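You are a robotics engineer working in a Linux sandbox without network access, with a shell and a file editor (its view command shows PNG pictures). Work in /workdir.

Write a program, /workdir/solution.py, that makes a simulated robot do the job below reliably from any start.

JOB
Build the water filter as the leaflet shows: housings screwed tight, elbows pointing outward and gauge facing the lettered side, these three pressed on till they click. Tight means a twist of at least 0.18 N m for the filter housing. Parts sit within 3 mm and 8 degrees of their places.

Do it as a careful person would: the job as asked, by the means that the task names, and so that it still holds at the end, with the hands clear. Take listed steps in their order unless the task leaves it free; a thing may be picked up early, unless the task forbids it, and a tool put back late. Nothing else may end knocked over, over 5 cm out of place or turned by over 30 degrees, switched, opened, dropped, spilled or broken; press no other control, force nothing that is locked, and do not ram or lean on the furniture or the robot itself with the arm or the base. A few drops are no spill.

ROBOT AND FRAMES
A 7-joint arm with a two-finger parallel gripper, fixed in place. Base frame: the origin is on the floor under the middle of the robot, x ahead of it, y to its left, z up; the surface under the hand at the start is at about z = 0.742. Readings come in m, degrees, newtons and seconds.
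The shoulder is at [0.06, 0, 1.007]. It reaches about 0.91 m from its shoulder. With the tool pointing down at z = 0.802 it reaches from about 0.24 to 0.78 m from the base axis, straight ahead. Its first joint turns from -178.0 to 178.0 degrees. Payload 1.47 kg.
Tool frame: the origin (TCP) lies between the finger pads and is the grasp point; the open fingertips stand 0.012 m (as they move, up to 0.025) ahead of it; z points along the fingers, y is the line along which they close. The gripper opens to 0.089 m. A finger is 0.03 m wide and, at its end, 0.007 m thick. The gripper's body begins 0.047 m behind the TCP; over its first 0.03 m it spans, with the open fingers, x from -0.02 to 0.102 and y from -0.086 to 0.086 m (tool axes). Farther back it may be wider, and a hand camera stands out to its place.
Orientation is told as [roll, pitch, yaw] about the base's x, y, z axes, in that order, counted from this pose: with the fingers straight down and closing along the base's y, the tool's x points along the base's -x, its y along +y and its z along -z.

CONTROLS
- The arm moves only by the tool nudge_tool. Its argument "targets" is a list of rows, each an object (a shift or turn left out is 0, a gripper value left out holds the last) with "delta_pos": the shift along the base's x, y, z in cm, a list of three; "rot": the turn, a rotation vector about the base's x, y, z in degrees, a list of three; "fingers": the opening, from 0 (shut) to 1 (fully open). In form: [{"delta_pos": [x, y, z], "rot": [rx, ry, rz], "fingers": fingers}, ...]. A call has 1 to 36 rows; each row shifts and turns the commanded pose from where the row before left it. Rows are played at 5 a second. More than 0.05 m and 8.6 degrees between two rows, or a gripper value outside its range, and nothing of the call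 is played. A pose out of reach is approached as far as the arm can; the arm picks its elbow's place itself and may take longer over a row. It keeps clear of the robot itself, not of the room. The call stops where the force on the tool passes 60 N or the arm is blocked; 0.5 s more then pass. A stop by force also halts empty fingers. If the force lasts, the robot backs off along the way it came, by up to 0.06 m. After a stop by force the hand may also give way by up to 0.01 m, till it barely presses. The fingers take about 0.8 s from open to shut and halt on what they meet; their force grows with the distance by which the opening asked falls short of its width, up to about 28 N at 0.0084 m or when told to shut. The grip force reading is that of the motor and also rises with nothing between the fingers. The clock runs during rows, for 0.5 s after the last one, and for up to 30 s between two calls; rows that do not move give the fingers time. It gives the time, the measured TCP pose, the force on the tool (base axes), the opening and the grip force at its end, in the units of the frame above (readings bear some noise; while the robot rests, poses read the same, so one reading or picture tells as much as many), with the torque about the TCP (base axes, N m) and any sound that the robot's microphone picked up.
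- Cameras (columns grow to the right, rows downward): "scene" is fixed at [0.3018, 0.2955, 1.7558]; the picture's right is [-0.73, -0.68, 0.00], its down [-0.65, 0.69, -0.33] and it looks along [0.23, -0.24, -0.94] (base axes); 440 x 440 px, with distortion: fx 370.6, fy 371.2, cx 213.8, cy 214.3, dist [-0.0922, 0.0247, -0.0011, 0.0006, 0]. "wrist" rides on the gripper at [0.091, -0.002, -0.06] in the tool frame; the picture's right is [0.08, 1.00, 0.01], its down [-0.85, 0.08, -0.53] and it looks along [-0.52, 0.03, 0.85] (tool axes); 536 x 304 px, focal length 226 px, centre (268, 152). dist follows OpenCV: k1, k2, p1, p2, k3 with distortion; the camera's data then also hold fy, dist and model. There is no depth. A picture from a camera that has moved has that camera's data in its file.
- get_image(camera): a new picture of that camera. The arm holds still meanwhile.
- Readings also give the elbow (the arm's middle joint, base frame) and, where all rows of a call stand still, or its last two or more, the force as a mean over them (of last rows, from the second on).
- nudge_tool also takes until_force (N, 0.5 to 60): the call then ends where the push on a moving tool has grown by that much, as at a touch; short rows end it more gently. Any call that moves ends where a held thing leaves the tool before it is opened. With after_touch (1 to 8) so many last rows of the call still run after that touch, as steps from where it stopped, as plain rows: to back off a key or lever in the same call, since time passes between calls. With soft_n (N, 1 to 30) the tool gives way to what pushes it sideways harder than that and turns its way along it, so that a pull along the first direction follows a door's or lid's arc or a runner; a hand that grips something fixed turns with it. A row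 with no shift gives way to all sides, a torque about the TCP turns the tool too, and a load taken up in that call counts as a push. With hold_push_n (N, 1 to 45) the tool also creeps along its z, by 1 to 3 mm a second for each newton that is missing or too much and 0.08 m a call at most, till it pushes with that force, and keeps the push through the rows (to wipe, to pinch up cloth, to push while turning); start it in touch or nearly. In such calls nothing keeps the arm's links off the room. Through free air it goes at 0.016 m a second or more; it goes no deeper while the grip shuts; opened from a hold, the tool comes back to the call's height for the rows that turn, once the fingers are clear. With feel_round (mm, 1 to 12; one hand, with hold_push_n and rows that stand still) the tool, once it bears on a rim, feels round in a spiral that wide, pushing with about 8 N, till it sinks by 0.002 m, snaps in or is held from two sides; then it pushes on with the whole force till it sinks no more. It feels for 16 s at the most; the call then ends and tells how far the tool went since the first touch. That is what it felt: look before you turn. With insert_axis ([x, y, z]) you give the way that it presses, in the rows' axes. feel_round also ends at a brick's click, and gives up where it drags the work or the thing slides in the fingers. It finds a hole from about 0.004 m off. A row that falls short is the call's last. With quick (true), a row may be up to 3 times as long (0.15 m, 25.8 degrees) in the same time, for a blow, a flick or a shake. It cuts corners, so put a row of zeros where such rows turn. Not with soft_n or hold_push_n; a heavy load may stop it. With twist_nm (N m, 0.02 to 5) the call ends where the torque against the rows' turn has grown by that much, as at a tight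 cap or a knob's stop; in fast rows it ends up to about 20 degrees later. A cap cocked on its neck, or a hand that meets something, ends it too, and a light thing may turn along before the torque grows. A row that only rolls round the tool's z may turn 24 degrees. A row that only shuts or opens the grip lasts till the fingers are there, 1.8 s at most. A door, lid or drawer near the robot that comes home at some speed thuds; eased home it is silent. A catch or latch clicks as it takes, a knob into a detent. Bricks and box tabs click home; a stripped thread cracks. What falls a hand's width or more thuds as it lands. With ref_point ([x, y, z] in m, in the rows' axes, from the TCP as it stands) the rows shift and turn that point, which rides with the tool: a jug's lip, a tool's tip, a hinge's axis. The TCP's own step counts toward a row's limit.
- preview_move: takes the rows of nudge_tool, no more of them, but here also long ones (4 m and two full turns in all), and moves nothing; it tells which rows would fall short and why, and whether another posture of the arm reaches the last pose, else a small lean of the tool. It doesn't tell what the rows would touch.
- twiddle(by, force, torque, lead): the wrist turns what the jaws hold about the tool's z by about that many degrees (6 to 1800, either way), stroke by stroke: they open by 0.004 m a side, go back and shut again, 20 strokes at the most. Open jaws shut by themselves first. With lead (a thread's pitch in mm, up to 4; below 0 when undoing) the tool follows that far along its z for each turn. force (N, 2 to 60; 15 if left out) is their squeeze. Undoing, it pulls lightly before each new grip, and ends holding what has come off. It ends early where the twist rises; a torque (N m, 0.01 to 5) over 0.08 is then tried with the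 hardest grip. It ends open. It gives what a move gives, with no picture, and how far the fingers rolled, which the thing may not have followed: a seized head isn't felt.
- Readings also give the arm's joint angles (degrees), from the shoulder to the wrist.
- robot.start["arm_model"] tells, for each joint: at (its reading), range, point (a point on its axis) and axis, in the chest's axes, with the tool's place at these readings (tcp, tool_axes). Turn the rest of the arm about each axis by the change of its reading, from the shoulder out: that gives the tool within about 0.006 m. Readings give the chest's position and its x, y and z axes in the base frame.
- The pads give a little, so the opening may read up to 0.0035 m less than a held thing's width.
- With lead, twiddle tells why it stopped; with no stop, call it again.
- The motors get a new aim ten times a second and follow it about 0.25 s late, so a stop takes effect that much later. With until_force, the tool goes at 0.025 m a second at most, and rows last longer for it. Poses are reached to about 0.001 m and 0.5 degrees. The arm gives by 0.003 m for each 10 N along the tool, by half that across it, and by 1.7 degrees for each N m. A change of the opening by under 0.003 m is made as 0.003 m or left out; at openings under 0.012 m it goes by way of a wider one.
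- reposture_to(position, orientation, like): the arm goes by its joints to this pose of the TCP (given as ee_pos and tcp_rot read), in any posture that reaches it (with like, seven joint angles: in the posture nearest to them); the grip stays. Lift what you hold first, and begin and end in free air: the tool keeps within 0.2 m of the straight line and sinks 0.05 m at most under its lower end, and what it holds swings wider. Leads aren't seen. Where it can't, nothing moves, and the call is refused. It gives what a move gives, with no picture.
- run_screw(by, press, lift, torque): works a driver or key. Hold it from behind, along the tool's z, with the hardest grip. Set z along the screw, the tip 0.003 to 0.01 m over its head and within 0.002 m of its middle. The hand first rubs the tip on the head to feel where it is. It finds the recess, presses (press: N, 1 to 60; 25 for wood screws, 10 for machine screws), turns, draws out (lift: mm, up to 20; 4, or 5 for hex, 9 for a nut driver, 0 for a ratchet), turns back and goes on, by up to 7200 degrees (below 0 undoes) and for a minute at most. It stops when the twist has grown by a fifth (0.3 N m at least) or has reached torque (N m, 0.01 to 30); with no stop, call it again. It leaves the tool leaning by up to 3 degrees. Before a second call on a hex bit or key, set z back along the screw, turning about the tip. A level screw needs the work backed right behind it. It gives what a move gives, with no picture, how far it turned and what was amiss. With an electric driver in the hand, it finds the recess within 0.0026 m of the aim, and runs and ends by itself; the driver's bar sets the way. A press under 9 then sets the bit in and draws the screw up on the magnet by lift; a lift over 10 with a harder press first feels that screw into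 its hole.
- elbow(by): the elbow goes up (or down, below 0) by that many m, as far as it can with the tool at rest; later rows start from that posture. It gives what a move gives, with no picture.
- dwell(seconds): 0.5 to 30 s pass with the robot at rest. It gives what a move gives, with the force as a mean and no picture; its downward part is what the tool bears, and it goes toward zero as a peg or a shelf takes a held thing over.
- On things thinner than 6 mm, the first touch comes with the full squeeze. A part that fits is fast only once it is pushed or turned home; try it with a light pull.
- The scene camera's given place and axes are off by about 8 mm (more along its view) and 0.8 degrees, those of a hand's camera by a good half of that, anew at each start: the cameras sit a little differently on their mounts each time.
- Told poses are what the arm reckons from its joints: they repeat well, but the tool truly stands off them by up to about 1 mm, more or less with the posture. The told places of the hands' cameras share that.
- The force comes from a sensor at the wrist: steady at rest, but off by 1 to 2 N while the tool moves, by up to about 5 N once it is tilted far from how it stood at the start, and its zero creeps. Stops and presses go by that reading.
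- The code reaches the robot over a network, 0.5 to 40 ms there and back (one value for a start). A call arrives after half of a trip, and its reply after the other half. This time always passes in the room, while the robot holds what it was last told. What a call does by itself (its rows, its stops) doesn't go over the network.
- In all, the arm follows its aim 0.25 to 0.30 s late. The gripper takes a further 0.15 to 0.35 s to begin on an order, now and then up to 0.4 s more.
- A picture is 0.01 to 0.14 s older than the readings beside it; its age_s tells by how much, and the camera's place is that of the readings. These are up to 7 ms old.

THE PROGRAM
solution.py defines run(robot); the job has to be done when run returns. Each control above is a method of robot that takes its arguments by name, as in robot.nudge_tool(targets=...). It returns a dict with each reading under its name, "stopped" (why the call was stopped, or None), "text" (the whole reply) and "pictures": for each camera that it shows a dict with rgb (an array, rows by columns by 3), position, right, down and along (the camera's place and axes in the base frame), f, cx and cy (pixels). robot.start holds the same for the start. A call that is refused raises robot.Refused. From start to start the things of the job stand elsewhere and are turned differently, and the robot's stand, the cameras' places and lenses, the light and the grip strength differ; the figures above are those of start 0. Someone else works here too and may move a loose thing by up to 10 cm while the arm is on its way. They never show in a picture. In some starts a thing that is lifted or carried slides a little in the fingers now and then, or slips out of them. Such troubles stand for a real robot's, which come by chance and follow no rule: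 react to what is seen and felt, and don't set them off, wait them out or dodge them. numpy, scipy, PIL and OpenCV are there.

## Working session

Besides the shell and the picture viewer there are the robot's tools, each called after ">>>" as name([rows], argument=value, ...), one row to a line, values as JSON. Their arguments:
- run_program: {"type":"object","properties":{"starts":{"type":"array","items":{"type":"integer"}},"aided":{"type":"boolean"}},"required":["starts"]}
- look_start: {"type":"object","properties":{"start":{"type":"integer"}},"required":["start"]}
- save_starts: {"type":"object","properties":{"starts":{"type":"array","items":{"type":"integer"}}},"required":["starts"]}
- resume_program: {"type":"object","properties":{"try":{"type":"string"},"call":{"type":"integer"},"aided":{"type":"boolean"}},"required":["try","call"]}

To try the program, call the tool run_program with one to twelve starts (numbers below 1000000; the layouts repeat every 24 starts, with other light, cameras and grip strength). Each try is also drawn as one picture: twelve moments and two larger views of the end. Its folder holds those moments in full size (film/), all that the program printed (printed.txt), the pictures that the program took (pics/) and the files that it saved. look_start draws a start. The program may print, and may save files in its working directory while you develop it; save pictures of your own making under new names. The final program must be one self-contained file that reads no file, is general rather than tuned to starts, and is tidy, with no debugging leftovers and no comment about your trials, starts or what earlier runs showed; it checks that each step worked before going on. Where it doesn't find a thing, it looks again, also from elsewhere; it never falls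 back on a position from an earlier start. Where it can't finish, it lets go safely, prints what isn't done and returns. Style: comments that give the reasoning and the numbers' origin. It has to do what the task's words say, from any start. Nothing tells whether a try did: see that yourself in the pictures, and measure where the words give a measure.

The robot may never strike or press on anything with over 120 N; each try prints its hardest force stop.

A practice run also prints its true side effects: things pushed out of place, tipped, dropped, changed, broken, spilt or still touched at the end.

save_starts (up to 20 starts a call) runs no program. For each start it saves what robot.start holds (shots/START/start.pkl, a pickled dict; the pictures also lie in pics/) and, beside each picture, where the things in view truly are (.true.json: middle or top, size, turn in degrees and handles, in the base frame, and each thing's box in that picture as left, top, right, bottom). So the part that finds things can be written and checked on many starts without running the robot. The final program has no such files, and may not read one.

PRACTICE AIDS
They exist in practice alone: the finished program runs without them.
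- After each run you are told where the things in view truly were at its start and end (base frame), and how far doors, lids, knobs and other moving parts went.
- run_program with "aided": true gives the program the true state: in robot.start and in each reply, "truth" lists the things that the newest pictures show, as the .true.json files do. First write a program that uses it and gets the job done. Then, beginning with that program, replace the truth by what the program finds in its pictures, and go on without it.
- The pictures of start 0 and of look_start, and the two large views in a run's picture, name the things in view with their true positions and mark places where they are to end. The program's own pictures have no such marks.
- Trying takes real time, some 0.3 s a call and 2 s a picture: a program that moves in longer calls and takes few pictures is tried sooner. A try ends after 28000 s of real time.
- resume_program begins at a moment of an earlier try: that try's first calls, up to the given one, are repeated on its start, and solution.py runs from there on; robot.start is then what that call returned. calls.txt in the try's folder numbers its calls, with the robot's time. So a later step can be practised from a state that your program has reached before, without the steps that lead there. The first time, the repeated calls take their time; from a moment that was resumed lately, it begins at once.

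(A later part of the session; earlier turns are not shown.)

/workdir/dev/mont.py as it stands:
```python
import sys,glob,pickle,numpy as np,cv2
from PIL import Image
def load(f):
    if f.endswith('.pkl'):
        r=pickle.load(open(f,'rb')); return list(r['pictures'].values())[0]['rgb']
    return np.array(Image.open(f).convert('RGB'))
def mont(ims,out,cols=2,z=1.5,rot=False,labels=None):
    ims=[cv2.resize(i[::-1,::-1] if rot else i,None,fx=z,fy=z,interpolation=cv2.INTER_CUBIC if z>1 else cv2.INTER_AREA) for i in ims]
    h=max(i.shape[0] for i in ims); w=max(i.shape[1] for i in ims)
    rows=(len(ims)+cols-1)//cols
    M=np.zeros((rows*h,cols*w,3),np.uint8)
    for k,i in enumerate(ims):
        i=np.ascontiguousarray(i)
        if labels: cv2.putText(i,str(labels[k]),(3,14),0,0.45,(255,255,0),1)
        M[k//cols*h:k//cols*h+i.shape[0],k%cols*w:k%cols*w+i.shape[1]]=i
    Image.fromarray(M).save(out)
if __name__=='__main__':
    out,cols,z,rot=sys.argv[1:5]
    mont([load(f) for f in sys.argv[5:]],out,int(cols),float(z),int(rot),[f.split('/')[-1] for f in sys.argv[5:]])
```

```bash
cd /workdir && cat src/d_arm.py src/e_bench.py
```

```text
# --------------------------------------------------------------------- arm

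SHOULDER = np.array([0.06, 0.0, 1.007])
STIFFNESS = 1900.0      # N/m: what the arm and its servos give under a push from below
STILL = [{}, {}]        # rows that let the arm settle and give a mean force


def stretch(tool):
    """Distance from shoulder to wrist; the arm is straight at 0.648 m. By the
    arm model the wrist lies 0.247 m behind the TCP and 0.076 m to its side."""
    line = tool[:3, 3] - 0.247 * tool[:3, 2] - SHOULDER
    return np.hypot(line @ tool[:3, 2], np.linalg.norm(np.cross(line, tool[:3, 2])) - 0.076)


def wrist_angle(tool):
    """The last joint's angle when the elbow is straight up."""
    return wrap(bearing(tool[:3, 3] - SHOULDER) - heading_of(tool))


def row(shift=(0, 0, 0), rotation=(0, 0, 0)):
    return {'delta_pos': [100 * float(s) for s in shift], 'rot': [float(r) for r in rotation]}


def rows_along(poses, step=0.035):
    rows = []
    for a, b in zip(poses, poses[1:]):
        shift, rotation = (b - a)[:3, 3], turn_between(a, b)
        count = int(max(np.linalg.norm(shift) / step, np.linalg.norm(rotation) / 8.4)) + 1
        rows += [row(shift / count, rotation / count)] * count
    return rows


class Arm:
    """The robot's controls and its latest readings."""

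    def __init__(self, robot):
        self.robot, self.state = robot, robot.start
        # Rows move the commanded pose. The measured one scatters about it by
        # 0.4 mm, so moves are planned from a copy of the commanded one.
        self.aim = self.tool

    @property
    def tool(self):
        return pose(self.state['ee_pos'], turn('xyz', self.state['tcp_rot']) @ hand_axes(180))

    @property
    def opening(self):
        return self.state['gripper_width']

    @property
    def force(self):
        return np.array(self.state.get('mean force', self.state['contact_force']))

    @property
    def twist(self):
        return self.state['ft_torque'][2]

    @property
    def joints(self):
        return self.state['joint angles']

    def play(self, rows, **options):
        """Play any number of rows; gives the reason for a stop, if any."""
        for first in range(0, len(rows), 36):
            self.state = self.robot.nudge_tool(targets=rows[first:first + 36], **options)
            if self.state['stopped']:
                self.aim = self.tool
                return self.state['stopped']
        for done in rows:
            self.aim = pose(self.aim[:3, 3] + np.divide(done.get('delta_pos', 0), 100),
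                            spin(done.get('rot', (0, 0, 0))) @ self.aim[:3, :3])
        return None

    def follow(self, poses, step=0.035):
        """Move through free air."""
        stopped = self.play(rows_along([self.aim, *poses], step) + STILL)
        if stopped:
            raise Trouble(f'a move was stopped ({stopped})')
        # Let the copy drift toward the readings, lest errors add up.
        miss, twist = (self.tool - self.aim)[:3, 3], turn_between(self.aim, self.tool)
        share = 0.35 if np.linalg.norm(miss) < 1.5 * MM and np.linalg.norm(twist) < 1 else 1
        self.aim = pose(self.aim[:3, 3] + share * miss, spin(share * twist) @ self.aim[:3, :3])
        if np.linalg.norm(miss) > 0.015:
            raise Trouble('a pose is out of reach')

    def go(self, goal):
        """A short and gentle move."""
        self.follow([goal], step=0.012)

    def rise(self, height):
        self.go(shifted(self.aim, height * UP))

    def lower(self, goal, limit=3.5, step=2 * MM):
        """Go toward a pose until something is touched; tells whether it was.
        A stop takes 0.3 s, so 2 mm a row add about 5 N to the limit."""
        return bool(self.play(rows_along([self.aim, goal], step), until_force=limit))

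    def fingers(self, opening):
        self.play([{'fingers': float(np.clip(opening / WIDEST, 0, 1))}] + STILL)

    def sweep(self, goal):
        """Poses on the straight way to a goal, with the hand turning the way
        round that the last joint allows. It stops at 175 degrees, and the
        swing of the elbow makes up for some more."""
        start = self.aim
        first = self.joints[6] + wrap(wrist_angle(start) - self.joints[6])
        last = first + wrap(wrist_angle(goal) - first)
        if abs(last) > 188:
            last = wrap(last)
        yaw = bearing(goal[:3, 3] - SHOULDER) - bearing(start[:3, 3] - SHOULDER) + first - last
        rest = turn_between(start, pose(axes=turn('z', -yaw)) @ goal)
        count = int(max(gap(start, goal) / 0.025, (abs(yaw) + np.linalg.norm(rest)) / 8)) + 1
        return [pose(start[:3, 3] + t * (goal - start)[:3, 3],
                     turn('z', t * yaw) @ spin(t * rest) @ start[:3, :3])
                for t in np.linspace(0, 1, count + 1)]

    def straighten(self):
        """Bring the elbow up again. It keeps any sideways swing that it has
        taken on, which would wind the first joints toward their stops."""
        if abs(self.joints[2]) > 30:
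            like = [bearing(self.tool[:3, 3] - SHOULDER), 0, 0, 110, 0, 70, wrist_angle(self.tool)]
            with contextlib.suppress(self.robot.Refused):
                self.state = self.robot.reposture_to(
                    position=self.state['ee_pos'], orientation=self.state['tcp_rot'],
                    like=[float(angle) for angle in like])
                self.aim = self.tool


class Press:
    """A push straight down, from a hand that just touches.

    The bending arm turns half of a plain push into a sideways one, which
    would drag the loose head. So the push is built up in steps that cancel
    the sideways force, and it is taken back along the same line."""

    def __init__(self, arm):
        arm.play(STILL)
        self.arm, self.zero = arm, arm.force
        self.travel, self.clicked = np.zeros(3), False
        # Measured: 0.38 mm toward the shoulder for each mm down pushes straight.
        self.slant = 0.38 * unit((SHOULDER - arm.tool[:3, 3]) * [1, 1, 0])

    def __enter__(self):
        return self

    def __exit__(self, *_):
        self.arm.play([row(-self.travel / 6)] * 6 + STILL)

    @property
    def force(self):
        return self.arm.force - self.zero

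    def build_up(self, newtons):
        """Push until the force is reached or something clicks."""
        for _ in range(25):
            if self.clicked or self.force[2] > newtons - 1:
                return
            down = min(2.5 * MM, (newtons - self.force[2]) / STIFFNESS)
            aside = np.clip(0.2 * MM * self.force * [1, 1, 0], -1.5 * MM, 1.5 * MM)
            shift = down * (self.slant - UP) + aside
            self.travel += shift
            if self.arm.play([row(shift)] + STILL + STILL):
                return
            self.clicked = bool(self.arm.state.get('heard'))


# ------------------------------------------------------------------- bench

class Part:
    """A part with its last known pose and, once mounted, its seat on the head."""

    def __init__(self, kind, frame):
        self.kind, self.pose, self.seat = kind, frame, None


class Relief:
    """The heights of what stands on the table, on a grid."""

    STEP, CORNER, CELLS = 2.5 * MM, np.array([0.1, -0.8]), (360, 640)

    def __init__(self, table):
        self.height = np.full(self.CELLS, table, np.float32)
        self.widened = {}

    def cells(self, points):
        cells = np.round((points[:, :2] - self.CORNER) / self.STEP)
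        return np.clip(cells, 0, np.subtract(self.CELLS, 1)).astype(np.int32)

    def points(self):
        places = self.CORNER + self.STEP * np.indices(self.CELLS).reshape(2, -1).T
        return np.c_[places, self.height.ravel()]

    def add(self, points):
        """Fill the points' convex hull up to the highest of them."""
        mask = np.zeros(self.CELLS, np.uint8)
        cv2.fillConvexPoly(mask, cv2.convexHull(self.cells(points)[:, ::-1].copy()), 1)
        np.maximum(self.height, points[:, 2].max(), out=self.height, where=mask > 0)

    def under(self, points, margin=0.0):
        """The greatest height within `margin` of each point."""
        if margin not in self.widened:
            width = 2 * round(margin / self.STEP) + 1
            self.widened[margin] = cv2.dilate(
                self.height, cv2.getStructuringElement(cv2.MORPH_ELLIPSE, (width, width)))
        return self.widened[margin][tuple(self.cells(points).T)]

    def shortfall(self, points, margin):
        """How far the points have to rise to be clear."""
        return (self.under(points, margin) - points[:, 2]).max()


class Bench:
    """What is known of the table: the head, the trays and the parts."""

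    def __init__(self, head, size):
        self.head, self.size = head, size
        self.table = head[2, 3] - HEAD_HEIGHT * size
        self.trays, self.parts = [], []

    def on_head(self, seat):
        """The pose of a seat, which is given in the head's millimetres."""
        return self.head @ pose(seat[:3, 3] * self.size, seat[:3, :3])

    def move_head(self, frame):
        self.head = frame
        for part in self.parts:
            if part.seat is not None:
                part.pose = self.on_head(part.seat)

    def hull(self, part):
        return apply(scaled(part.pose, self.size), part.kind.shape.hull())

    def neighbours(self, frame, reach, but=None):
        """The parts near a frame, as (shape, pose in that frame's millimetres)."""
        back = np.linalg.inv(scaled(frame, self.size))
        return [(part.kind.shape, back @ scaled(part.pose, self.size)) for part in self.parts
                if part is not but and gap(part.pose, frame) < reach]

    def seen_head(self):
        """The head's shape, less what the parts hide."""
        return HEAD.covered_by(self.neighbours(self.head, 0.18))

    def seen(self, part):
        """A part's shape, less what other parts hide."""
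        return part.kind.shape.covered_by(self.neighbours(part.pose, 0.12, part))

    def ground(self):
        """The relief of all that a part can rest on."""
        relief = Relief(self.table)
        for corners in self.trays:
            relief.add(corners - (TRAY_RIM - TRAY_FLOOR) * UP)
        relief.add(apply(scaled(self.head, self.size), CORNERS))
        return relief

    def relief(self, without=None):
        """The relief of all that the hand has to keep clear of."""
        relief, head = self.ground(), scaled(self.head, self.size)
        for corners in self.trays:
            for a, b, c in zip(np.roll(corners, 1, 0), corners, np.roll(corners, -1, 0)):
                # The rim is 6 mm thick, and its bends cut off the corners.
                inward, onward = unit(a - b), unit(c - b)
                relief.add(np.array([b, c, c + 0.006 * inward, b + 0.006 * inward]))
                relief.add(np.array([b, b + 0.024 * inward, b + 0.024 * onward]))
        square = np.array([[-1, -1, 0], [-1, 1, 0], [1, 1, 0], [1, -1, 0]])
        for places, radius, top in ((PINS, 5, PIN_TOP), (SOCKETS, 6, SPIGOT_TOP)):
            for place in places:
                relief.add(apply(head, place + radius * square + top * UP))
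        for part in self.parts:
            if part is not without:
                for piece in part.kind.shape.solids:
                    piece = piece._replace(colour=1)
                    relief.add(apply(scaled(part.pose, self.size), Shape([piece]).hull()))
        return relief

    def overhang(self, points):
        """The shift along y that brings points back over the table. A wall may
        stand where it ends, which is at least 15 mm past the trays."""
        ends = np.vstack(self.trays)[:, 1]
        return (max(0.0, ends.min() - 0.015 - points[:, 1].min())
                + min(0.0, ends.max() + 0.015 - points[:, 1].max()))

    def cost(self, tool, opening, relief):
        """How awkward a pose of the hand is; 10 or more is not to be tried."""
        points = apply(tool, hand_points(round(opening, 3)))
        room = next((margin for margin in (0.02, 0.01, 0.005, 0.0025)
                     if relief.shortfall(points, margin) < 0), 0)
        reach = stretch(shifted(tool, 0.05 * UP))
        if not room or not 0.25 < reach < 0.636:
            return np.inf
        return (0.012 / room + abs(self.overhang(points)) / MM + max(0.0, reach - 0.6) / 0.01
                + (180 - lean(tool)) / 15 + (wrist_angle(tool) / 140) ** 2)


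Grip = namedtuple('Grip', 'tool width')     # the tool's pose in the part's frame
PLAY = 0.014        # by how much the fingers open wider than what they take


def grip_on(kind, size, side, tilt):
    """The grip on a standing part with the camera toward its bearing `side`."""
    axes, hull = hand_axes(side, tilt), kind.shape.hull()
    across = size * hull[(hull[:, 2] > kind.tips) & (hull[:, 2] < kind.tips + 25)] @ axes[:, 1]
    width = np.ptp(across)
    # A tilted finger's lower corner is the one at the fingertips' height.
    height = kind.tips * size + HALF_FINGER * abs(axes[2, 0])
    tips = height * UP + (across.min() + width / 2) * axes[:, 1]
    return Grip(pose(tips - tip_reach(width) * axes[:, 2], axes), width)


def yawed(frame, degrees):
    return frame @ pose(axes=turn('z', degrees))


def plan_mounting(bench, part, seat):
    """The best grip that takes a part straight to its seat, or None."""
    kind, relief = part.kind, bench.relief(without=part)
    if lean(part.pose) > 15:
        return None
    if kind.side is None:
        ways = itertools.product(range(0, 360, 10), (0, 8, -8, 16, -16, 24, -24))
    else:
        # Leaning toward the camera keeps the wrist off the housings.
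        ways = itertools.product([kind.side], (-8, -16))
    plans = []
    for side, tilt in ways:
        grip = grip_on(kind, bench.size, side, tilt)
        plans.append((bench.cost(part.pose @ grip.tool, grip.width + PLAY, relief), grip))
    cost, grip = min(plans, key=lambda plan: plan[0])
    return grip if cost < 10 else None


def plan_turning(bench, part):
    """The best grip by which a part can be taken at all."""
    kind, relief = part.kind, bench.relief(without=part)
    sides = range(0, 360, 10 if kind.side is None else 90)
    grips = [grip_on(kind, bench.size, side, tilt) for side in sides for tilt in (0, 12, -12, 24, -24)]
    cost, grip = min(((bench.cost(part.pose @ g.tool, g.width + PLAY, relief), g) for g in grips),
                     key=lambda plan: plan[0])
    if cost > 25:
        raise Trouble(f'there is no room to take the {part.kind.name}')
    return grip


def plan_parking(bench, part, grip):
    """Where on a tray to stand a held part so that it is easy to take again."""
    kind, relief = part.kind, bench.relief(without=part)
    then = grip_on(kind, bench.size, kind.side or 0, 0 if kind.side is None else -8)
    floor = bench.table + TRAY_FLOOR
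    spots = relief.points().reshape(*Relief.CELLS, 3)[::10, ::10].reshape(-1, 3)
    spots = spots[(abs(spots[:, 2] - floor) < MM) & (relief.under(spots, 0.045) < floor + MM)]
    plans = [(np.inf, None)]
    for spot, yaw in itertools.product(spots, range(0, 360, 20)):
        rest = pose(spot, turn('z', yaw))
        plans.append((sum(bench.cost(rest @ g.tool, g.width + PLAY, relief) for g in (grip, then))
                      + gap(rest, part.pose) / 0.1, rest))
    cost, rest = min(plans, key=lambda plan: plan[0])
    if rest is None:
        raise Trouble(f'there is no room to put the {kind.name} down')
    return rest
```

```bash
cd /workdir && cat src/f_job.py; cat dev/debug.py dev/build.sh dev/lg dev/calls dev/util.py
```

```text
# --------------------------------------------------------------------- job

HOME = pose((0.45, 0.0, 1.06), hand_axes(0))
TABLE_GUESS = 0.742     # as given, to 1 cm; only used to begin the search for the head


class Builder:
    """Finds the parts and puts the filter together."""

    def __init__(self, robot):
        self.arm = Arm(robot)
        self.mount = np.eye(4)      # the camera's true seat against its told one
        self.bench = None
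        self.held, self.grip = None, None

    # ---- looking

    def look(self):
        picture = self.arm.robot.get_image(camera='wrist')['pictures']['wrist']
        return View(picture, self.arm.tool, self.arm.opening, self.mount)

    def go_home(self):
        self.arm.rise(max(0.0, 1.0 - self.arm.tool[2, 3]))
        self.arm.follow(self.arm.sweep(pose(HOME[:3, 3], turn('z', -bearing(
            self.arm.tool[:3, 3] - SHOULDER)) @ self.arm.tool[:3, :3])))
        self.arm.follow(self.arm.sweep(HOME))
        self.arm.straighten()

    def overview(self, x):
        """Pictures straight down from along the table, well above all parts."""
        self.arm.fingers(0)         # shut fingers hide the least
        views = []
        for y in np.linspace(-0.25, 0.35, 5):
            self.arm.follow(self.arm.sweep(pose((x, y, 1.04), hand_axes(0, 28))))
            views.append(self.look())
        return views

    def measure_head(self, views):
        """Find the head, feel its height and calibrate the camera on it."""
        shape = HEAD
        found = [(view, *find_head(view, shape, TABLE_GUESS + HEAD_HEIGHT * MM)) for view in views]
        _, score, head, size = max(found, key=lambda f: f[1])
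        if score < 0.6:
            raise Trouble('the filter head is not to be seen')
        sightings = [(view, frame, own_size) for view, own_score, frame, own_size in found
                     if own_score > 0.85 * score and gap(frame, head) < 0.01]
        middle, behind = apply(scaled(head, size), [0, 25, 0]), bearing(head[:3, 1])
        self.arm.follow(self.arm.sweep(pose((*middle[:2], 1.0), hand_axes(behind))))
        for side, tilt, height in ((140, 0, 0.09), (75, 18, 0.16), (-75, 18, 0.16),
                                   (-140, 0, 0.09), (0, 25, 0.12), (0, 0, 0.09)):
            self.arm.follow(self.arm.sweep(pose(middle + height * UP, hand_axes(behind + side, tilt))))
            view = self.look()
            frame, score = refit(shape, head, size, [view], (7, 7, 3, 0.7, 0.7, 2))
            if score > 0.6:
                sightings.append((view, frame, size))
        if score < 0.6:
            raise Trouble('the filter head is no longer where it was')
        # The face between the first two dots is bare.
        bare = apply(scaled(frame, size), [-PITCH / 2, -5, 0]) + tip_reach(0) * UP
        self.arm.follow([pose(bare + 0.06 * UP, hand_axes(behind)),
                         pose(bare + 0.025 * UP, hand_axes(behind))])
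        if not self.arm.lower(shifted(self.arm.tool, -0.05 * UP), step=1.4 * MM):
            raise Trouble('the filter head is not to be felt')
        top = self.arm.tool[2, 3] - tip_reach(0)
        self.arm.rise(0.08)
        self.mount, head, size = calibrate(sightings, top)
        self.bench = Bench(head, size)
        for view in views:
            view.camera = view.told @ self.mount

    def find_parts(self, views):
        """Find the trays and all fifteen parts; gives the cartridges' kinds in
        the order of the dots."""
        bench, size = self.bench, self.bench.size
        floor = bench.table + TRAY_FLOOR

        def find(kind, count, spots):
            found = search(kind, size, views, spots, [UPRIGHT])[:count]
            if len(found) < count or found[-1][0] < 0.45:
                raise Trouble(f'a {kind.name} is not to be seen')
            return [Part(kind, frame) for _, frame in found]

        spots = Relief(floor).points()
        spots = spots[np.linalg.norm(spots[:, :2] - SHOULDER[:2], axis=1) < 0.8]
        bench.parts, bench.trays = [], []
        for kind in (CAP, HOUSING):
            bench.parts += find(kind, 3, spots)
            middle = np.mean([part.pose[:3, 3] for part in bench.parts[-3:]], 0)
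            bench.trays.append(find_tray(views, (*middle[:2], bench.table + TRAY_RIM)))
        spots = spots[abs(bench.ground().under(spots) - floor) < MM]
        for kind, count in ((WASHER, 3), (INLET, 1), (OUTLET, 1), (GAUGE, 1), (ANY_CARTRIDGE, 3)):
            spots = spots[bench.relief().under(spots, 0.005) < floor + 2 * MM]
            bench.parts += find(kind, count, spots)
        probe, axis = CARTRIDGES['black'].shape, np.outer(np.arange(0, 70, 2), UP)
        cartridges = bench.parts[-3:]
        shades = [shade(views, probe.covered_by(bench.neighbours(part.pose, 0.3, part)),
                        scaled(part.pose, size), axis, 'black') for part in cartridges]
        for part, name in zip(cartridges, colour_names(shades)):
            part.kind = CARTRIDGES[name]
        dots = [shade(views, HEAD, scaled(bench.head, size), dot[None], 'dark') for dot in DOTS]
        return [CARTRIDGES[name] for name in colour_names(dots)]

    def survey(self):
        for x in (0.5, 0.44, 0.56):
            try:
                self.go_home()
                views = self.overview(x)
                self.measure_head(views)
                return self.find_parts(views)
            except Trouble as trouble:
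                print(f'Looking again: {trouble}.')
        raise Trouble('the kit was not found complete')

    def track_head(self, view):
        """The head is loose, so it is found anew in each picture that is acted on."""
        bench, shape = self.bench, self.bench.seen_head()
        frame, score = refit(shape, bench.head, bench.size, [view], (3, 3, 0.3, 0.1, 0.1, 3))
        if score < 0.55:
            raise Trouble('the filter head is no longer where it was')
        bench.move_head(pose((*frame[:2, 3], bench.head[2, 3]), turn('z', bearing(frame[:3, 0]))))
        return score

    def track_load(self, view):
        """See how the held part sits now: it can slide along the pads and
        turn about the closing line."""
        part, tool = self.held, view.tool
        part.pose = tool @ np.linalg.inv(self.grip.tool)
        pads = tool @ pose((tip_reach(self.grip.width) - 0.008) * UP)
        slack = (3, 0.6, 0.05, 0, 0, 0 if part.kind.side is None else 2)
        part.pose, score = refit(part.kind.shape, part.pose, self.bench.size, [view], slack, pads)
        if score < 0.35:
            raise Trouble(f'the {part.kind.name} does not sit right in the fingers')
        self.grip = self.grip._replace(tool=np.linalg.inv(part.pose) @ tool)
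        return score

    def track_loose(self, part, view):
        """Check a part where it was last seen, and refine its pose."""
        slack = (3, 3, 0.3, 0, 0, 0 if part.kind.side is None else 6)
        frame, score = refit(self.bench.seen(part), part.pose, self.bench.size, [view], slack)
        if score < 0.5:
            raise Trouble(f'the {part.kind.name} is no longer where it was')
        part.pose = frame
        return score

    def find_again(self, part):
        """Look for a part that is not where it was thought to be."""
        bench = self.bench
        for x in (0.5, 0.42):
            self.travel(HOME)
            views = self.overview(x)
            spots = bench.ground().points()
            spots = spots[np.linalg.norm(spots[:, :2] - part.pose[:2, 3], axis=1) < 0.2]
            for rests in ([UPRIGHT], part.kind.rests):
                for score, frame in search(part.kind, bench.size, views, spots, rests):
                    if score > 0.5 and all(gap(frame, other.pose) > 0.015 for other in bench.parts if other is not part):
                        part.pose = frame
                        return
        raise Trouble(f'the {part.kind.name} is not to be found')

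    # ---- moving

    def travel(self, goal):
        """Go to a pose, passing 2 cm over whatever stands in the way. Keeping
        low keeps the fall short if the load should slip."""
        points = hand_points(round(self.arm.opening, 3))
        if self.held:
            points = np.vstack([points, apply(scaled(np.linalg.inv(self.grip.tool), self.bench.size),
                                              self.held.kind.shape.hull())])
        relief, way = self.bench.relief(without=self.held), self.arm.sweep(goal)
        for step in way[1:-1]:
            step[1, 3] += self.bench.overhang(apply(step, points))
        need = np.array([step[2, 3] + max(0.0, 0.02 + relief.shortfall(apply(step, points), 0.02))
                         for step in way])
        need = np.minimum(np.maximum.accumulate(need), np.maximum.accumulate(need[::-1])[::-1])
        # Climb a step ahead of the need, and sink a step after it.
        for step, height in zip(way, ndimage.maximum_filter1d(need, 3)):
            step[2, 3] = height
        self.arm.follow([way[0], *way, way[-1], goal])

    def take(self, part, grip):
        """Pick a part up, after a last look from just above it."""
        arm, bench = self.arm, self.bench
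        arm.fingers(grip.width + PLAY)
        tips = apply(part.pose @ grip.tool, hand_points(round(arm.opening, 3)))[:, 2].min()
        clear = (bench.hull(part)[:, 2].max() + 0.012 - tips) * UP
        self.travel(shifted(part.pose @ grip.tool, clear))
        self.track_loose(part, self.look())
        arm.go(shifted(part.pose @ grip.tool, clear))
        if arm.lower(part.pose @ grip.tool, step=3 * MM):
            if arm.tool[2, 3] > (part.pose @ grip.tool)[2, 3] + 2 * MM:
                raise Trouble(f'the fingers met something at the {part.kind.name}')
            arm.rise(MM)
        # 4 mm short of its width holds the rubber washer and leaves it round.
        arm.fingers(grip.width - 4 * MM if part.kind is WASHER else 0)
        if abs(arm.opening - grip.width) > 4 * MM:
            arm.fingers(grip.width + PLAY)
            raise Trouble(f'the fingers missed the {part.kind.name}')
        self.held, self.grip = part, Grip(np.linalg.inv(part.pose) @ arm.tool, arm.opening)
        part.seat = None
        self.track_load(self.look())
        arm.rise(0.015)

    def let_go(self):
        if self.held:
            self.held.pose = self.arm.tool @ np.linalg.inv(self.grip.tool)
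        self.held = None
        self.arm.fingers(self.arm.opening + 0.01)

    def park(self):
        """Stand the held part on a free place of a tray."""
        rest = plan_parking(self.bench, self.held, self.grip)
        self.travel(shifted(rest @ self.grip.tool, 0.015 * UP))
        self.track_load(self.look())
        self.arm.go(shifted(rest @ self.grip.tool, 0.008 * UP))
        self.arm.lower(shifted(rest @ self.grip.tool, -0.004 * UP), step=MM)
        self.let_go()

    # ---- building

    def line_up(self, seat, height):
        """Hold the load's foot `height` over its seat, by a picture of both."""
        def goal():
            return shifted(self.bench.on_head(seat) @ self.grip.tool, height * UP)

        for _ in range(4):
            if gap(goal(), self.arm.tool) > 0.015:
                self.travel(goal())
            else:
                self.arm.follow([goal()], step=0.012)
            view = self.look()
            self.track_load(view)
            self.track_head(view)
            if (gap(goal(), self.arm.tool) < 3 * MM
                    and np.linalg.norm(turn_between(goal(), self.arm.tool)) < 3):
                return
        raise Trouble(f'the {self.held.kind.name} does not come to rest over its seat')

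    def slide_on(self, seat, peg, rest):
        """Lower the load over a peg whose top is `peg` mm over the seat, until
        its foot is `rest` mm over the seat."""
        arm, size = self.arm, self.bench.size
        # One picture tells least along the line of sight, so that is tried first.
        for offset in ((0, 0), (1.5, 0), (-1.5, 0), (0, 1.5), (0, -1.5), (3, 0), (-3, 0)):
            self.line_up(seat, peg * size + 0.01)
            home = self.bench.on_head(seat) @ self.grip.tool
            aside = turn('z', heading_of(home)) @ [*offset, 0] * MM
            arm.go(shifted(home, aside + (peg * size + 0.005) * UP))
            arm.lower(shifted(home, aside + (rest * size - 0.003) * UP), step=MM)
            if arm.tool[2, 3] - home[2, 3] < size * (peg + rest) / 2:
                return
            arm.rise(0.008)
        raise Trouble(f'the {self.held.kind.name} does not go onto its seat')

    def inspect(self, part, seat):
        """Step back from a mounted part; gives its pose against its seat's."""
        bench, arm = self.bench, self.arm
        part.seat, part.pose = seat, bench.on_head(seat)
        tips = apply(arm.tool, hand_points(round(arm.opening, 3)))[:, 2].min()
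        arm.rise(bench.hull(part)[:, 2].max() + 0.015 - tips)
        view = self.look()
        self.track_head(view)
        slack = (1, 1, 3, 2, 2, 0 if part.kind.side is None else 6)
        frame, score = refit(bench.seen(part), part.pose, bench.size, [view], slack)
        off = np.linalg.inv(part.pose) @ frame
        if score < 0.35 or gap(frame, part.pose) > 3 * MM or lean(off) > 7 or off[2, 3] > 4 * MM:
            part.seat, part.pose = None, frame
            raise Trouble(f'the {part.kind.name} is not on its seat')
        return off

    def screw_down(self, part, seat):
        """Turn a housing that stands on its thread until it is tight."""
        arm, bench = self.arm, self.bench
        knob = grip_on(HOUSING, bench.size, 0, 0)
        foot = part.pose[2, 3]
        for _ in range(6):
            # Wind the open hand back, then turn clockwise as far as the wrist goes.
            axis = bench.on_head(seat)[:3, 3]
            start = pose((*axis[:2], foot + 0.002), turn('z', bearing(axis - SHOULDER) + 140)) @ knob.tool
            arm.follow(arm.sweep(start))
            self.track_head(self.look())
            start[:2, 3] = bench.on_head(seat)[:2, 3]
            arm.go(start)
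            zero, before = arm.twist, arm.tool[2, 3]
            arm.fingers(0)
            lead = -3 * bench.size * 10 / 360 * UP
            snug = arm.play([row(lead, -10 * UP)] * 26, twist_nm=0.07)
            tight = snug and self.tighten(zero)
            foot += arm.tool[2, 3] - before
            part.pose[2, 3] = foot
            self.let_go()
            if tight:
                return
        raise Trouble('a filter housing does not get tight')

    def tighten(self, zero):
        arm = self.arm
        with Press(arm) as press:
            press.build_up(22)
            for _ in range(20):
                arm.play([row(rotation=-2 * UP)] + STILL)
                if arm.twist - zero > 0.3:
                    return True
        return False

    def click_home(self, part, seat):
        """Press on a push fit with the shut fingers until it clicks."""
        arm, bench = self.arm, self.bench
        arm.fingers(0)
        top = bench.hull(part)[:, 2].max()
        axes = hand_axes(heading_of(arm.tool))
        touch = pose((*bench.on_head(seat)[:2, 3], top + tip_reach(0)) + 0.003 * axes[:, 0], axes)
        arm.go(shifted(touch, 0.008 * UP))
        if not arm.lower(shifted(touch, -0.004 * UP), step=MM):
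            raise Trouble(f'the {part.kind.name} is not to be felt')
        with Press(arm) as press:
            press.build_up(50)
        return press.clicked

    def mount_once(self, part, seat):
        bench, kind = self.bench, part.kind
        for _ in range(4):
            grip = plan_mounting(bench, part, seat)
            if grip:
                break
            self.take(part, plan_turning(bench, part))
            self.park()
        self.take(part, grip)
        if kind.side is None:
            seat = yawed(seat, 90 - heading_of(grip.tool))
        if kind is WASHER:
            self.slide_on(seat, SPIGOT_TOP - 0.5, COLLAR_TOP - kind.tips)
        elif kind is CAP:
            self.slide_on(seat, 8, 0)
        elif kind is HOUSING:
            self.line_up(seat, 120 * bench.size)
            self.slide_on(seat, 12, 6.5)
        elif kind.side is None:
            self.slide_on(seat, 16.5, 0)
        else:
            self.slide_on(seat, 12.3, 1.5)
        self.let_go()
        if kind is HOUSING:
            self.screw_down(part, seat)
        self.inspect(part, seat)
        if kind.side is not None:
            self.click_home(part, seat)
            self.inspect(part, seat)

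    def mount_part(self, kind, seat):
        bench = self.bench
        part = min((p for p in bench.parts if p.kind is kind and p.seat is None),
                   key=lambda p: gap(p.pose, bench.head))
        for _ in range(3):
            try:
                return self.mount_once(part, seat)
            except Trouble as trouble:
                print(f'Trying again: {trouble}.')
                if self.held and self.arm.opening > self.grip.width - 1.5 * MM:
                    self.park()
                else:
                    self.let_go()
                    self.find_again(part)
        raise Trouble(f'the {kind.name} could not be mounted')


def steps(cartridges):
    """The leaflet's order, as (kind, seat on the head)."""
    # The sockets farthest from a part's tray come first, so that nothing is
    # carried over what has just been mounted.
    sockets = list(zip(SOCKETS, cartridges))
    return ([(WASHER, pose(at + 0.5 * UP)) for at, _ in sockets[::-1]]
            + [(kind, pose(at + 9.5 * UP)) for at, kind in sockets[::-1]]
            + [(CAP, pose(at + 94 * UP)) for at, _ in sockets[::-1]]
            + [(HOUSING, pose(at + UP)) for at, _ in sockets]
            + [(INLET, pose(INLET_PIN + 0.7 * UP, turn('z', 180))),
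               (OUTLET, pose(OUTLET_PIN + 0.7 * UP)),
               (GAUGE, pose(GAUGE_PIN + 0.7 * UP, turn('z', -90)))])


def run(robot):
    builder = Builder(robot)
    try:
        for kind, seat in steps(builder.survey()):
            builder.mount_part(kind, seat)
        builder.travel(shifted(builder.arm.tool, (-0.05, 0, 0.15)))
        print('The filter is built.')
    except Trouble as trouble:
        print(f'Not done: {trouble}.')


# ======================= development recorder (not part of the final file)
import pickle, time, traceback
np.set_printoptions(precision=1, suppress=True, linewidth=200)
_L = []; _V = []; _S = {}
def log(*a): _L.append(' '.join(str(x) for x in a))
def _true(t, size):
    yaw = t['yaw'] + (180 if 'inlet' in t['name'] else -90 if 'gauge' in t['name'] else 0)
    P = pose([*t['centre'][:2], t['foot_top_z'][0]], turn('z', yaw))
    if 'elbow' in t['name']: P = P @ pose([-4.8 * size, 0, 0])
    if 'head' in t['name']: P = P @ pose([0, -23.2 * size, HEAD_HEIGHT * size])
    return P
def _err(name, P, size):
    T = [t for t in _S.get('truth') or [] if t['name'] == name]
    if not T: return ''
    t = min(T, key=lambda t: np.linalg.norm((_true(t, size) - P)[:3, 3])); Q = _true(t, size)
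    yaw = wrap(bearing(P[:3, 0]) - bearing(Q[:3, 0])) if any(w in name for w in ('head', 'elbow', 'gauge')) else 0
    return f" ERR {np.r_[(P - Q)[:3, 3] * 1e3, yaw]} tilt {t['tilt']}/{lean(P):.1f}"
class _Rec:
    def __init__(s, r): s.r = r; s.start = r.start; s.Refused = r.Refused; s.n = 0
    def __getattr__(s, name):
        def f(**k):
            s.n += 1
            try: r = getattr(s.r, name)(**k)
            except s.Refused as e: log('    #', s.n, name, 'REFUSED', e); raise
            if name == 'get_image': _S['truth'] = r.get('truth'); _S['pic'] = list(r['pictures'].values())[0]; _S['n'] = s.n
            elif 'ee_pos' in r:
                o = {a: b for a, b in k.items() if a not in ('targets', 'position', 'orientation', 'like')}
                ex = [l[:150] for l in r['text'].split('\n') if not l.startswith(('t:', 'ee_pos', 'tcp_rot', 'contact_force:', 'ft_torque:', 'gripper_w', 'grip_force', 'joint', 'elbow', 'chest', 'mean', 'truth'))]
                log('    #', s.n, f"t{r['t']}", name[:3], len(k.get('targets', [])), o or '', r['ee_pos'], r['tcp_rot'], 'F', r.get('mean force', r['contact_force']), 'T', r['ft_torque'], 'w', r['gripper_width'], r['grip_force'], 'q3,7', r['joint angles'][2], r['joint angles'][6], ex or '')
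            return r
        return f
def _hook(name):
    f = getattr(Builder, name)
    def g(self, *a, **k):
        b = self.bench; part = next((x for x in a if isinstance(x, Part)), self.held); grip = self.grip
        before = part.pose.copy() if part else None; head = b.head.copy() if b else None
        if not name.startswith(('track', 'look')): log('>' if name == 'mount_part' else ' ', name, part.kind.name if part else a[0].name if a and isinstance(a[0], Kind) else '', f'(call {self.arm.robot.n})')
        if name == 'mount_part': _S.setdefault('states', {})[self.arm.robot.n] = (self.mount, b.head, b.size, b.trays, [(p.kind.name, p.pose.copy(), p.seat) for p in b.parts])
        try: r = f(self, *a, **k)
        except Trouble as e:
            if not hasattr(e, 'seen'): e.seen = 1; log('  !!', name, f'v{len(_V) - 1}', 'score %.2f' % _S.get('score', 0), e)
            raise
        b = self.bench; v = f'v{len(_V) - 1}'; sc = '%.2f' % _S.get('score', 0)
        if name == 'look':
            _V.append(dict(pic=_S['pic'], truth=_S['truth'], n=_S['n'], tool=r.tool, w=r.opening, mount=self.mount, head=head, size=b and b.size, trays=b and b.trays,
                           parts=b and [(p.kind.name, p.pose.copy(), p.seat) for p in b.parts], held=self.held and b.parts.index(self.held), grip=self.held and tuple(self.grip)))
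        elif name == 'track_head': log('   head', v, sc, 'moved', np.r_[(b.head - head)[:2, 3] * 1e3, turn_between(head, b.head)[2]], _err('filter head', b.head, b.size))
        elif name == 'track_load':
            A, B = np.linalg.inv(grip.tool), np.linalg.inv(self.grip.tool)
            log('   load', v, part.kind.name, sc, 'slid', (B - A)[:3, 3] * 1e3, turn_between(A, B), _err(part.kind.name, part.pose, b.size))
        elif name == 'track_loose': log('   loose', v, part.kind.name, sc, 'moved', (part.pose - before)[:3, 3] * 1e3, _err(part.kind.name, part.pose, b.size))
        elif name == 'inspect': log('   seat', v, part.kind.name, sc, 'off', r[:3, 3] * 1e3, turn_between(np.eye(4), r), _err(part.kind.name, part.pose, b.size))
        elif name == 'measure_head': log('   mount', self.mount[:3, 3] * 1e3, turn_between(np.eye(4), self.mount), 'size %.4f' % (b.size * 1e3), _err('filter head', b.head, b.size))
        elif name == 'find_parts':
            _S['truth'] = self.arm.robot.start.get('truth')
            for p in b.parts: log('   found', p.kind.name, p.pose[:3, 3] * 1e3, _err(p.kind.name, p.pose, b.size))
            log('   trays', [np.linalg.norm(t[1:3] - t[:2], axis=1) * 1e3 for t in b.trays])
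        elif name == 'find_again': log('   refound', part.kind.name, part.pose[:3, 3] * 1e3, _err(part.kind.name, part.pose, b.size))
        return r
    setattr(Builder, name, g)
for _n in [n for n in vars(Builder) if not n.startswith('_') and callable(getattr(Builder, n)) and n not in ('travel',)]: _hook(_n)
_refit = refit
def refit(*a, **k):
    r = _refit(*a, **k); _S['score'] = r[1]; return r
_run = run
def run(robot):
    t0 = time.process_time(); rec = _Rec(robot)
    try: _run(rec)
    except Exception: print(traceback.format_exc()[-700:]); log(traceback.format_exc())
    log('END calls', rec.n, 'pictures', len(_V), 'cpu', round(time.process_time() - t0))
    open('log.txt', 'w').write('\n'.join(_L) + '\n')
    for v in _V: v['pic'] = {k: x for k, x in v['pic'].items() if k != 'rgb'}
    pickle.dump(dict(views=_V, states=_S.get('states')), open('views.pkl', 'wb'))
#!/bin/sh
cd /workdir; cat src/*.py > solution.py; for f in "$@"; do cat dev/$f.py >> solution.py; done; python -c "import solution"
#!/bin/sh
grep -v '^    #' /workdir/runs/$1*/log.txt | grep -v -E '^  [a-z]|^   found' | sed 's/\[ *-\?0\. *-\?0\. *-\?0\.\]//; s/ tilt 0\/0.[0-9]//; s/  */ /g; s/ 0\. \]/]/' | cut -c1-${2:-150}
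#!/usr/bin/env python
import sys,glob,re
for l in open(glob.glob(f'/workdir/runs/{sys.argv[1]}*/log.txt')[-1]):
    m=re.match(r'    # (\d+) ',l)
    if m and int(sys.argv[2])<=int(m[1])<=int(sys.argv[3]):
        l=re.sub(r" t[\d.]+ nud| q3,7 \S+|[,'{}]",'',l[6:]).replace('0.','.'); print(l.strip()[:int(sys.argv[4]) if len(sys.argv)>4 else 135])
import sys,pickle,glob,time,os
sys.path.insert(0,'/workdir/dev')
os.environ['OMP_NUM_THREADS']='1'; os.environ['OPENBLAS_NUM_THREADS']='1'
from mont import mont
for f in sorted(glob.glob('/workdir/src/*.py')): exec(compile(open(f).read(),f,'exec'))
np.set_printoptions(precision=2,suppress=True,linewidth=170)
KINDS={k.name:k for k in [WASHER,CAP,HOUSING,GAUGE,INLET,OUTLET,*CARTRIDGES.values()]}
def crop(view,items,W=240,H=240,pad=14):
    uv=np.vstack([view.outline(s,f)[1] for s,f in items]) if items else np.zeros((0,2))
    box=uv if len(uv) and pad is not None else np.array([[0,0],[536,304.]]); pad=pad or 0
    c=(box.min(0)+box.max(0))/2; k=min(W/(np.ptp(box[:,0])+pad),H/(np.ptp(box[:,1])+pad))
    A=np.array([[-k,0,W/2+k*c[0]],[0,-k,H/2+k*c[1]]]); im=cv2.warpAffine(np.clip(view.rgb,0,255).astype(np.uint8),A,(W,H),flags=cv2.INTER_CUBIC)
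    for q in uv@A[:,:2].T+A[:,2]: cv2.circle(im,tuple(np.round(q).astype(int).tolist()),1,(255,0,255),-1)
    return im
def true_pose(t,size):
    yaw=t['yaw']+(180 if 'inlet' in t['name'] else -90 if 'gauge' in t['name'] else 0)
    P=pose([*t['centre'][:2],t['foot_top_z'][0]],turn('z',yaw))
    if 'elbow' in t['name']: P=P@pose([-4.8*size,0,0])
    if 'head' in t['name']: P=P@pose([0,-23.2*size,HEAD_HEIGHT*size])
    return P
def err(P,Q): return np.r_[(P-Q)[:3,3]*1e3,wrap(bearing(P[:3,0])-bearing(Q[:3,0]))].round(1)
from PIL import Image
def load_run(d):
    d=glob.glob(f'/workdir/runs/{d}*')[-1]; V=pickle.load(open(d+'/views.pkl','rb'))['views']
    F=sorted(glob.glob(d+'/pics/*wrist*.png'),key=lambda f:(int(f.split('/')[-1].split('_')[0]),f))[-len(V):]
    assert len(F)==len(V),(len(F),len(V))
    for v,f in zip(V,F): v['file']=f
    return V
def view_of(v):
    return View(dict(v['pic'],rgb=np.array(Image.open(v['file']).convert('RGB'))),v['tool'],v['w'],v['mount'])
def bench_of(v):
    b=Bench(v['head'],v['size']); b.trays=v['trays']
    for n,P,s in v['parts']: p=Part(KINDS[n],P.copy()); p.seat=s; b.parts.append(p)
    return b
def zoom(w,shape,F,box,k,gain=1):
    x0,y0,x1,y1=box; A=np.array([[-k,0,k*x1],[0,-k,k*y1]],float)
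    im=cv2.warpAffine(np.clip(w.rgb*gain,0,255).astype(np.uint8),A,(int(k*(x1-x0)),int(k*(y1-y0))),flags=cv2.INTER_CUBIC)
    pts,e,n,wt=w.find_edges(shape,F,3)
    for q in w.project(apply(F,pts))@A[:,:2].T+A[:,2]: cv2.circle(im,tuple(np.round(q).astype(int).tolist()),1,(255,0,255),-1)
    for q in (e@A[:,:2].T+A[:,2])[wt>.1]: cv2.circle(im,tuple(np.round(q).astype(int).tolist()),1,(0,255,0),-1)
    return im
```

View /workdir/start0/pics/000_scene.png

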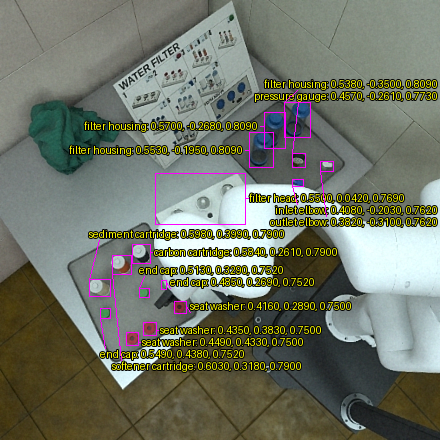

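```bash
cd /workdir && cat dev/t5.py dev/t7.py dev/t2.py dev/mont.py; ls runs/014_start3 | head; dev/lg 014_start3 130 | tail -60
```

```text
from util import *
V=load_run(sys.argv[1]); ims=[]
for i in map(int,sys.argv[2:]):
    v=V[i]; w=view_of(v); b=bench_of(v); it=[]
    if v['held'] is not None: b.parts[v['held']].pose=w.tool@np.linalg.inv(v['grip'][0])
    p=b.parts[v['held']] if v['held'] is not None else min(b.parts,key=lambda p:np.linalg.norm(b.hull(p)-w.tool[:3,3],axis=1).min())
    ims+=[crop(w,[(p.kind.shape,scaled(p.pose,b.size)),(b.seen_head(),scaled(b.head,b.size))],536,304,None)]
mont(ims,'tmp/m.png',3,1,False,sys.argv[2:])
from util import *
ims=[];lab=[]
for a in sys.argv[1:]:
    r,ii=a.split(':'); V=load_run(r)
    for i in map(int,ii.split(',')):
        v=V[i]; w=view_of(v); b=bench_of(v)
        if v['held'] is not None: b.parts[v['held']].pose=w.tool@np.linalg.inv(v['grip'][0])
        p=b.parts[v['held']] if v['held'] is not None else min(b.parts,key=lambda p:gap(p.pose,w.tool@pose(UP*.024))-.01*b.hull(p)[:,2].max())
        uv=w.project(b.hull(p)); c=(uv.min(0)+uv.max(0))/2; h=np.ptp(uv,axis=0).max()/2+18
        ims.append(zoom(w,b.seen(p),scaled(p.pose,b.size),(*(c-h),*(c+h)),150/h,1.4)); lab.append(f'{r} {i}')
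mont(ims,'tmp/m.png',5,1,False,lab)
from util import *
ims=[]
for n in sys.argv[2:]:
    D=pickle.load(open(f'runs/009_start{n}/rec.pkl','rb')); mount,head,size=pickle.load(open(f'runs/009_start{n}/cal.pkl','rb'))
    V=[View(r['pic'],r['tool'],r['w'],mount) for r in D['rec']]
    floor=head[2,3]-HEAD_HEIGHT*size+TRAY_FLOOR
    X,Y=np.meshgrid(np.arange(.25,.82,.003),np.arange(-.6,.6,.003)); spots=np.c_[X.ravel(),Y.ravel(),np.full(X.size,floor)]
    print('start',n); trays=[];t0=time.time()
    for k in (CAP,HOUSING):
        c=np.mean([P[:3,3] for _,P in search(k,size,V[:5],spots,[UPRIGHT])[:3]],0); trays.append(find_tray(V[:5],c+UP*.01))
    print('  trays',[np.linalg.norm(t[1:3]-t[:2],axis=1)*1e3 for t in trays],time.time()-t0)
    X,Y=np.meshgrid(np.arange(.86,.22,-.002),np.arange(.7,-.7,-.002),indexing='ij'); G=np.stack([X,Y,X*0+floor+.01],-1)
    S=0;C=0
    for v in V[:5]:
        m=v.sees(G.reshape(-1,3)).reshape(X.shape)[...,None]; S=S+m*sample(v.rgb,v.project(G)); C=C+m
    im=np.clip(S/np.maximum(C,1),0,255).astype(np.uint8)
    for t in trays: cv2.polylines(im,[np.round(np.c_[.7-t[:,1],.86-t[:,0]]/.002).astype(np.int32)],True,(255,0,255))
    ims.append(im)
    ins=np.array([max(cv2.pointPolygonTest(t[:,:2].astype(np.float32),(float(p[0]),float(p[1])),True) for t in trays)>.008 for p in spots])
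    for k in (ANY_CARTRIDGE,GAUGE,INLET,OUTLET):
        t0=time.time(); R=search(k,size,V[:5],spots[ins],[np.eye(3)])
        TT=[t for t in D['truth'] if k.name in t['name']]; T=[true_pose(t,size) for t in TT]
        s=''
        for sc,P in R[:len(T)+1]:
            Q=min(T,key=lambda q:gap(P,q)); e=err(P,Q)
            s+=f' {sc:.2f}'+(str(e[:4 if k.side is not None else 3]) if gap(P,Q)<.02 else f'(false {P[:2,3]})')
        print(f'  {k.name[:12]:12} {time.time()-t0:.1f}s',s)
        if k is ANY_CARTRIDGE:
            print('  ',[t['name'][:4] for t in TT],colour_names(V[:5],k.shape,[scaled(P,size) for P in T],np.outer(np.arange(10,60,3),UP)),
               colour_names(V[5:13],head_shape(),[scaled(head,size)@pose(d) for d in DOTS],np.zeros((1,3))))
mont(ims,sys.argv[1],1,1.0)
import sys,glob,pickle,numpy as np,cv2
from PIL import Image
def load(f):
    if f.endswith('.pkl'):
        r=pickle.load(open(f,'rb')); return list(r['pictures'].values())[0]['rgb']
    return np.array(Image.open(f).convert('RGB'))
def mont(ims,out,cols=2,z=1.5,rot=False,labels=None):
    ims=[cv2.resize(i[::-1,::-1] if rot else i,None,fx=z,fy=z,interpolation=cv2.INTER_CUBIC if z>1 else cv2.INTER_AREA) for i in ims]
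    h=max(i.shape[0] for i in ims); w=max(i.shape[1] for i in ims)
    rows=(len(ims)+cols-1)//cols
    M=np.zeros((rows*h,cols*w,3),np.uint8)
    for k,i in enumerate(ims):
        i=np.ascontiguousarray(i)
        if labels: cv2.putText(i,str(labels[k]),(3,14),0,0.45,(255,255,0),1)
        M[k//cols*h:k//cols*h+i.shape[0],k%cols*w:k%cols*w+i.shape[1]]=i
    Image.fromarray(M).save(out)
if __name__=='__main__':
    out,cols,z,rot=sys.argv[1:5]
    mont([load(f) for f in sys.argv[5:]],out,int(cols),float(z),int(rot),[f.split('/')[-1] for f in sys.argv[5:]])
calls.txt
film
film.png
log.txt
pics
printed.txt
solution.py
views.pkl
> mount_part filter housing (call 240)
 loose v59 filter housing 0.93 moved [ 0.3 -0.7 -0.2] ERR [-0.6 -1.4 2.]
 load v60 filter housing 0.92 slid [-0.6 0.4] ERR [-1.3 -0.4 1. 0. ]
 load v61 filter housing 0.77 slid [-0.6 -0. -0. ] ERR [-0.8 -0.8 0.7] tilt 1/0.2
 head v61 0.92 moved [ 0.4 -0.2 -0.1] ERR [ 0.1 -1.6 1.5 0.2]
 load v62 filter housing 0.54 slid [-0.1 0.5 -0. ] ERR [-0.6 -1.3 0.5] tilt 1/0.2
 head v62 0.91 moved [-0.5 0.1 0.2] ERR [-0.4 -1.5 1.5 0.4]
 head v63 0.98 moved [ 0.2 0.4 -0.1] ERR [-0.2 -1.1 1.5 0.3]
 head v64 0.98 moved [ 0. -0.3 -0. ] ERR [-0.2 -1.4 1.5 0.3]
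 head v65 0.98 moved [-0. -0.2] ERR [-0.2 -1.7 1.5 0.3]
 head v66 0.99 moved [-0.1 0.2 -0. ] ERR [-0.3 -1.5 1.5 0.3]
 head v67 0.97 moved ERR [-0.2 -1.5 1.5 0.3]
 seat v67 filter housing 0.73 off [ 0. -0.6 -2.2] [-0.3 0.1 -0. ] ERR [-0.4 -1.6 1.4]
> mount_part filter housing (call 298)
 loose v68 filter housing 0.92 moved [ 0.2 -1.1 -0.2] ERR [-0.5 -1.1 1.7]
 load v69 filter housing 0.91 slid [-0.4 -0.1] ERR [-0.7 -1.5 0.7 0. ]
 load v70 filter housing 0.82 slid [-0.4 0.4] ERR [-1.6 -0.9 -0.3 0. ]
 head v70 0.92 moved [ 1. -1.5 0.1] ERR [ 0.8 -3. 1.5 0.4]
 load v71 filter housing 0.48 slid [ 0.3 0.3 -0. ] ERR [-0.9 -1.7 0.3]
 head v71 0.89 moved [ 0.1 0.4 -0.2] ERR [ 0.9 -2.5 1.5 0.2]
 head v72 0.97 moved [-1.3 0.9 0.2] ERR [-0.3 -1.6 1.5 0.4]
 head v73 0.97 moved [-0. -0.1 -0. ] ERR [-0.4 -1.7 1.5 0.4]
 head v74 0.98 moved [-0.2 -0.1] ERR [-0.6 -1.8 1.5 0.4]
 head v75 0.97 moved [0.2 0. 0.1] ERR [-0.4 -1.7 1.5 0.5]
 head v76 0.94 moved [ 0.2 0.1 -0.2] ERR [-0.2 -1.6 1.5 0.3]
 seat v76 filter housing 0.73 off [ 0.4 0.3 -1.6] [ 0.1 -0.4] ERR [-0.4 -1.5 1.4 0. ]
> mount_part inlet elbow (call 357)
 loose v77 inlet elbow 0.62 moved [ 1.2 -1.5 -0.2] ERR [ 0.9 -2.4 2.2 -2.8]
 load v78 inlet elbow 0.61 slid [0.1 0.1] [ 0. -0. 0.4] ERR [ 0.8 -2.6 2.2 -3.2]
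 load v79 inlet elbow 0.53 slid [ 0.4 -0.4] [-0. 0. 0.3] ERR [-1.1 -1.8 1.8 -3.3] tilt 1/0.3
 head v79 0.91 moved [-0. 0.8 0.3] ERR [-0.2 -0.8 1.5 0.6]
 load v80 inlet elbow 0.56 slid [0. 0.1] [ 0. -0. 0.2] ERR [-1.4 -1. 2. -3.4]
 head v80 0.89 moved [-0. 0. -0.1] ERR [-0.3 -0.8 1.5 0.5]
 head v81 0.93 moved [-0. -0.1 -0. ] ERR [-0.3 -0.9 1.5 0.5]
 seat v81 inlet elbow 0.69 off [ 0.9 -2.2 -1.7] [ 0.3 -0.7 1.4] ERR [-0.4 -1.4 0.1 -3.5]
 head v82 0.95 moved [ 0.2 -0.] ERR [-0.1 -0.9 1.5 0.5]
 seat v82 inlet elbow 0.70 off [ 0.7 -2.2 -1.6] [-0.7 -0.8 6.3] ERR [-0.2 -1.4 1.1 -3.5]
> mount_part outlet elbow (call 391)
 loose v83 outlet elbow 0.59 moved [ 0.3 -0.6 -0.1] ERR [-0.3 -0.8 1.6 -1.7]
 load v84 outlet elbow 0.53 slid [0.1 0.] ERR [-0.2 -0.7 2.6 -1.7]
 load v85 outlet elbow 0.57 slid [ 0.6 -0.3] [-0. -0. 0.3] ERR [-0.5 -1. 2.4 -1.2] tilt 1/0.4
 loose v86 outlet elbow 0.87 moved [ 1.1 0.7 -0.1] ERR [-0.3 -0.2 1.9 2.8]
 load v87 outlet elbow 0.86 slid [0.4 1.1] [0. 0. 0.4] ERR [ 0.6 -0.9 2.8 1.4]
 load v88 outlet elbow 0.55 slid [-12.4 0.1 -0. ] [ 0. -0. -0.1] ERR [12.4 -0.5 4.2 0.8]
 head v88 0.93 moved [-0.4 -0.7 -0.1] ERR [-0.5 -1.6 1.5 0.4]
 load v89 outlet elbow 0.43 slid [-0.6 0.7] [-0. -0. -1.2] ERR [12.6 -0.2 4.2 2.5]
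 head v89 0.88 moved [ 0. 0.1 -0. ] ERR [-0.5 -1.6 1.5 0.4]
 load v90 outlet elbow 0.43 slid [-0.4 0.2 -0. ] [ 0. 0. -0.1] ERR [12.7 0.7 4.1 2.1]
 head v90 0.89 moved [ 0.1 0.1 -0. ] ERR [-0.4 -1.4 1.5 0.4]
 head v91 0.93 moved [-0. -0.1] ERR [-0.4 -1.5 1.5 0.4]
 seat v91 outlet elbow 0.42 off [-0.3 -0.1 0.3] [-0.7 1.6 -2.9] ERR [15.1 0. 2.1 2.4]
 head v92 0.96 moved [0.2 0.] ERR [-0.2 -1.5 1.5 0.4]
 !! inspect v92 score 0.65 the outlet elbow is not on its seat
 refound outlet elbow [489.8 -80.2 749.7] ERR [ -4.4 -9.9 -28.3 147.6]
 !! mount_once v97 score 0.65 there is no room to take the outlet elbow
 refound outlet elbow [494.2 -71.2 779.5] ERR [-0.1 -0.8 1.5 -1.3]
 !! track_loose v103 score 0.47 the outlet elbow is no longer where it was
 refound outlet elbow [494. -71.3 779.6] ERR [-0.2 -1. 1.6 -2.2]
 !! mount_part v108 score 0.47 the outlet elbow could not be mounted
END calls 489 pictures 109 cpu 49
```

```bash
cd /workdir && python dev/t5.py 014_start3 14 26 40 62 79 88 && echo ok
```

```text
ok
```

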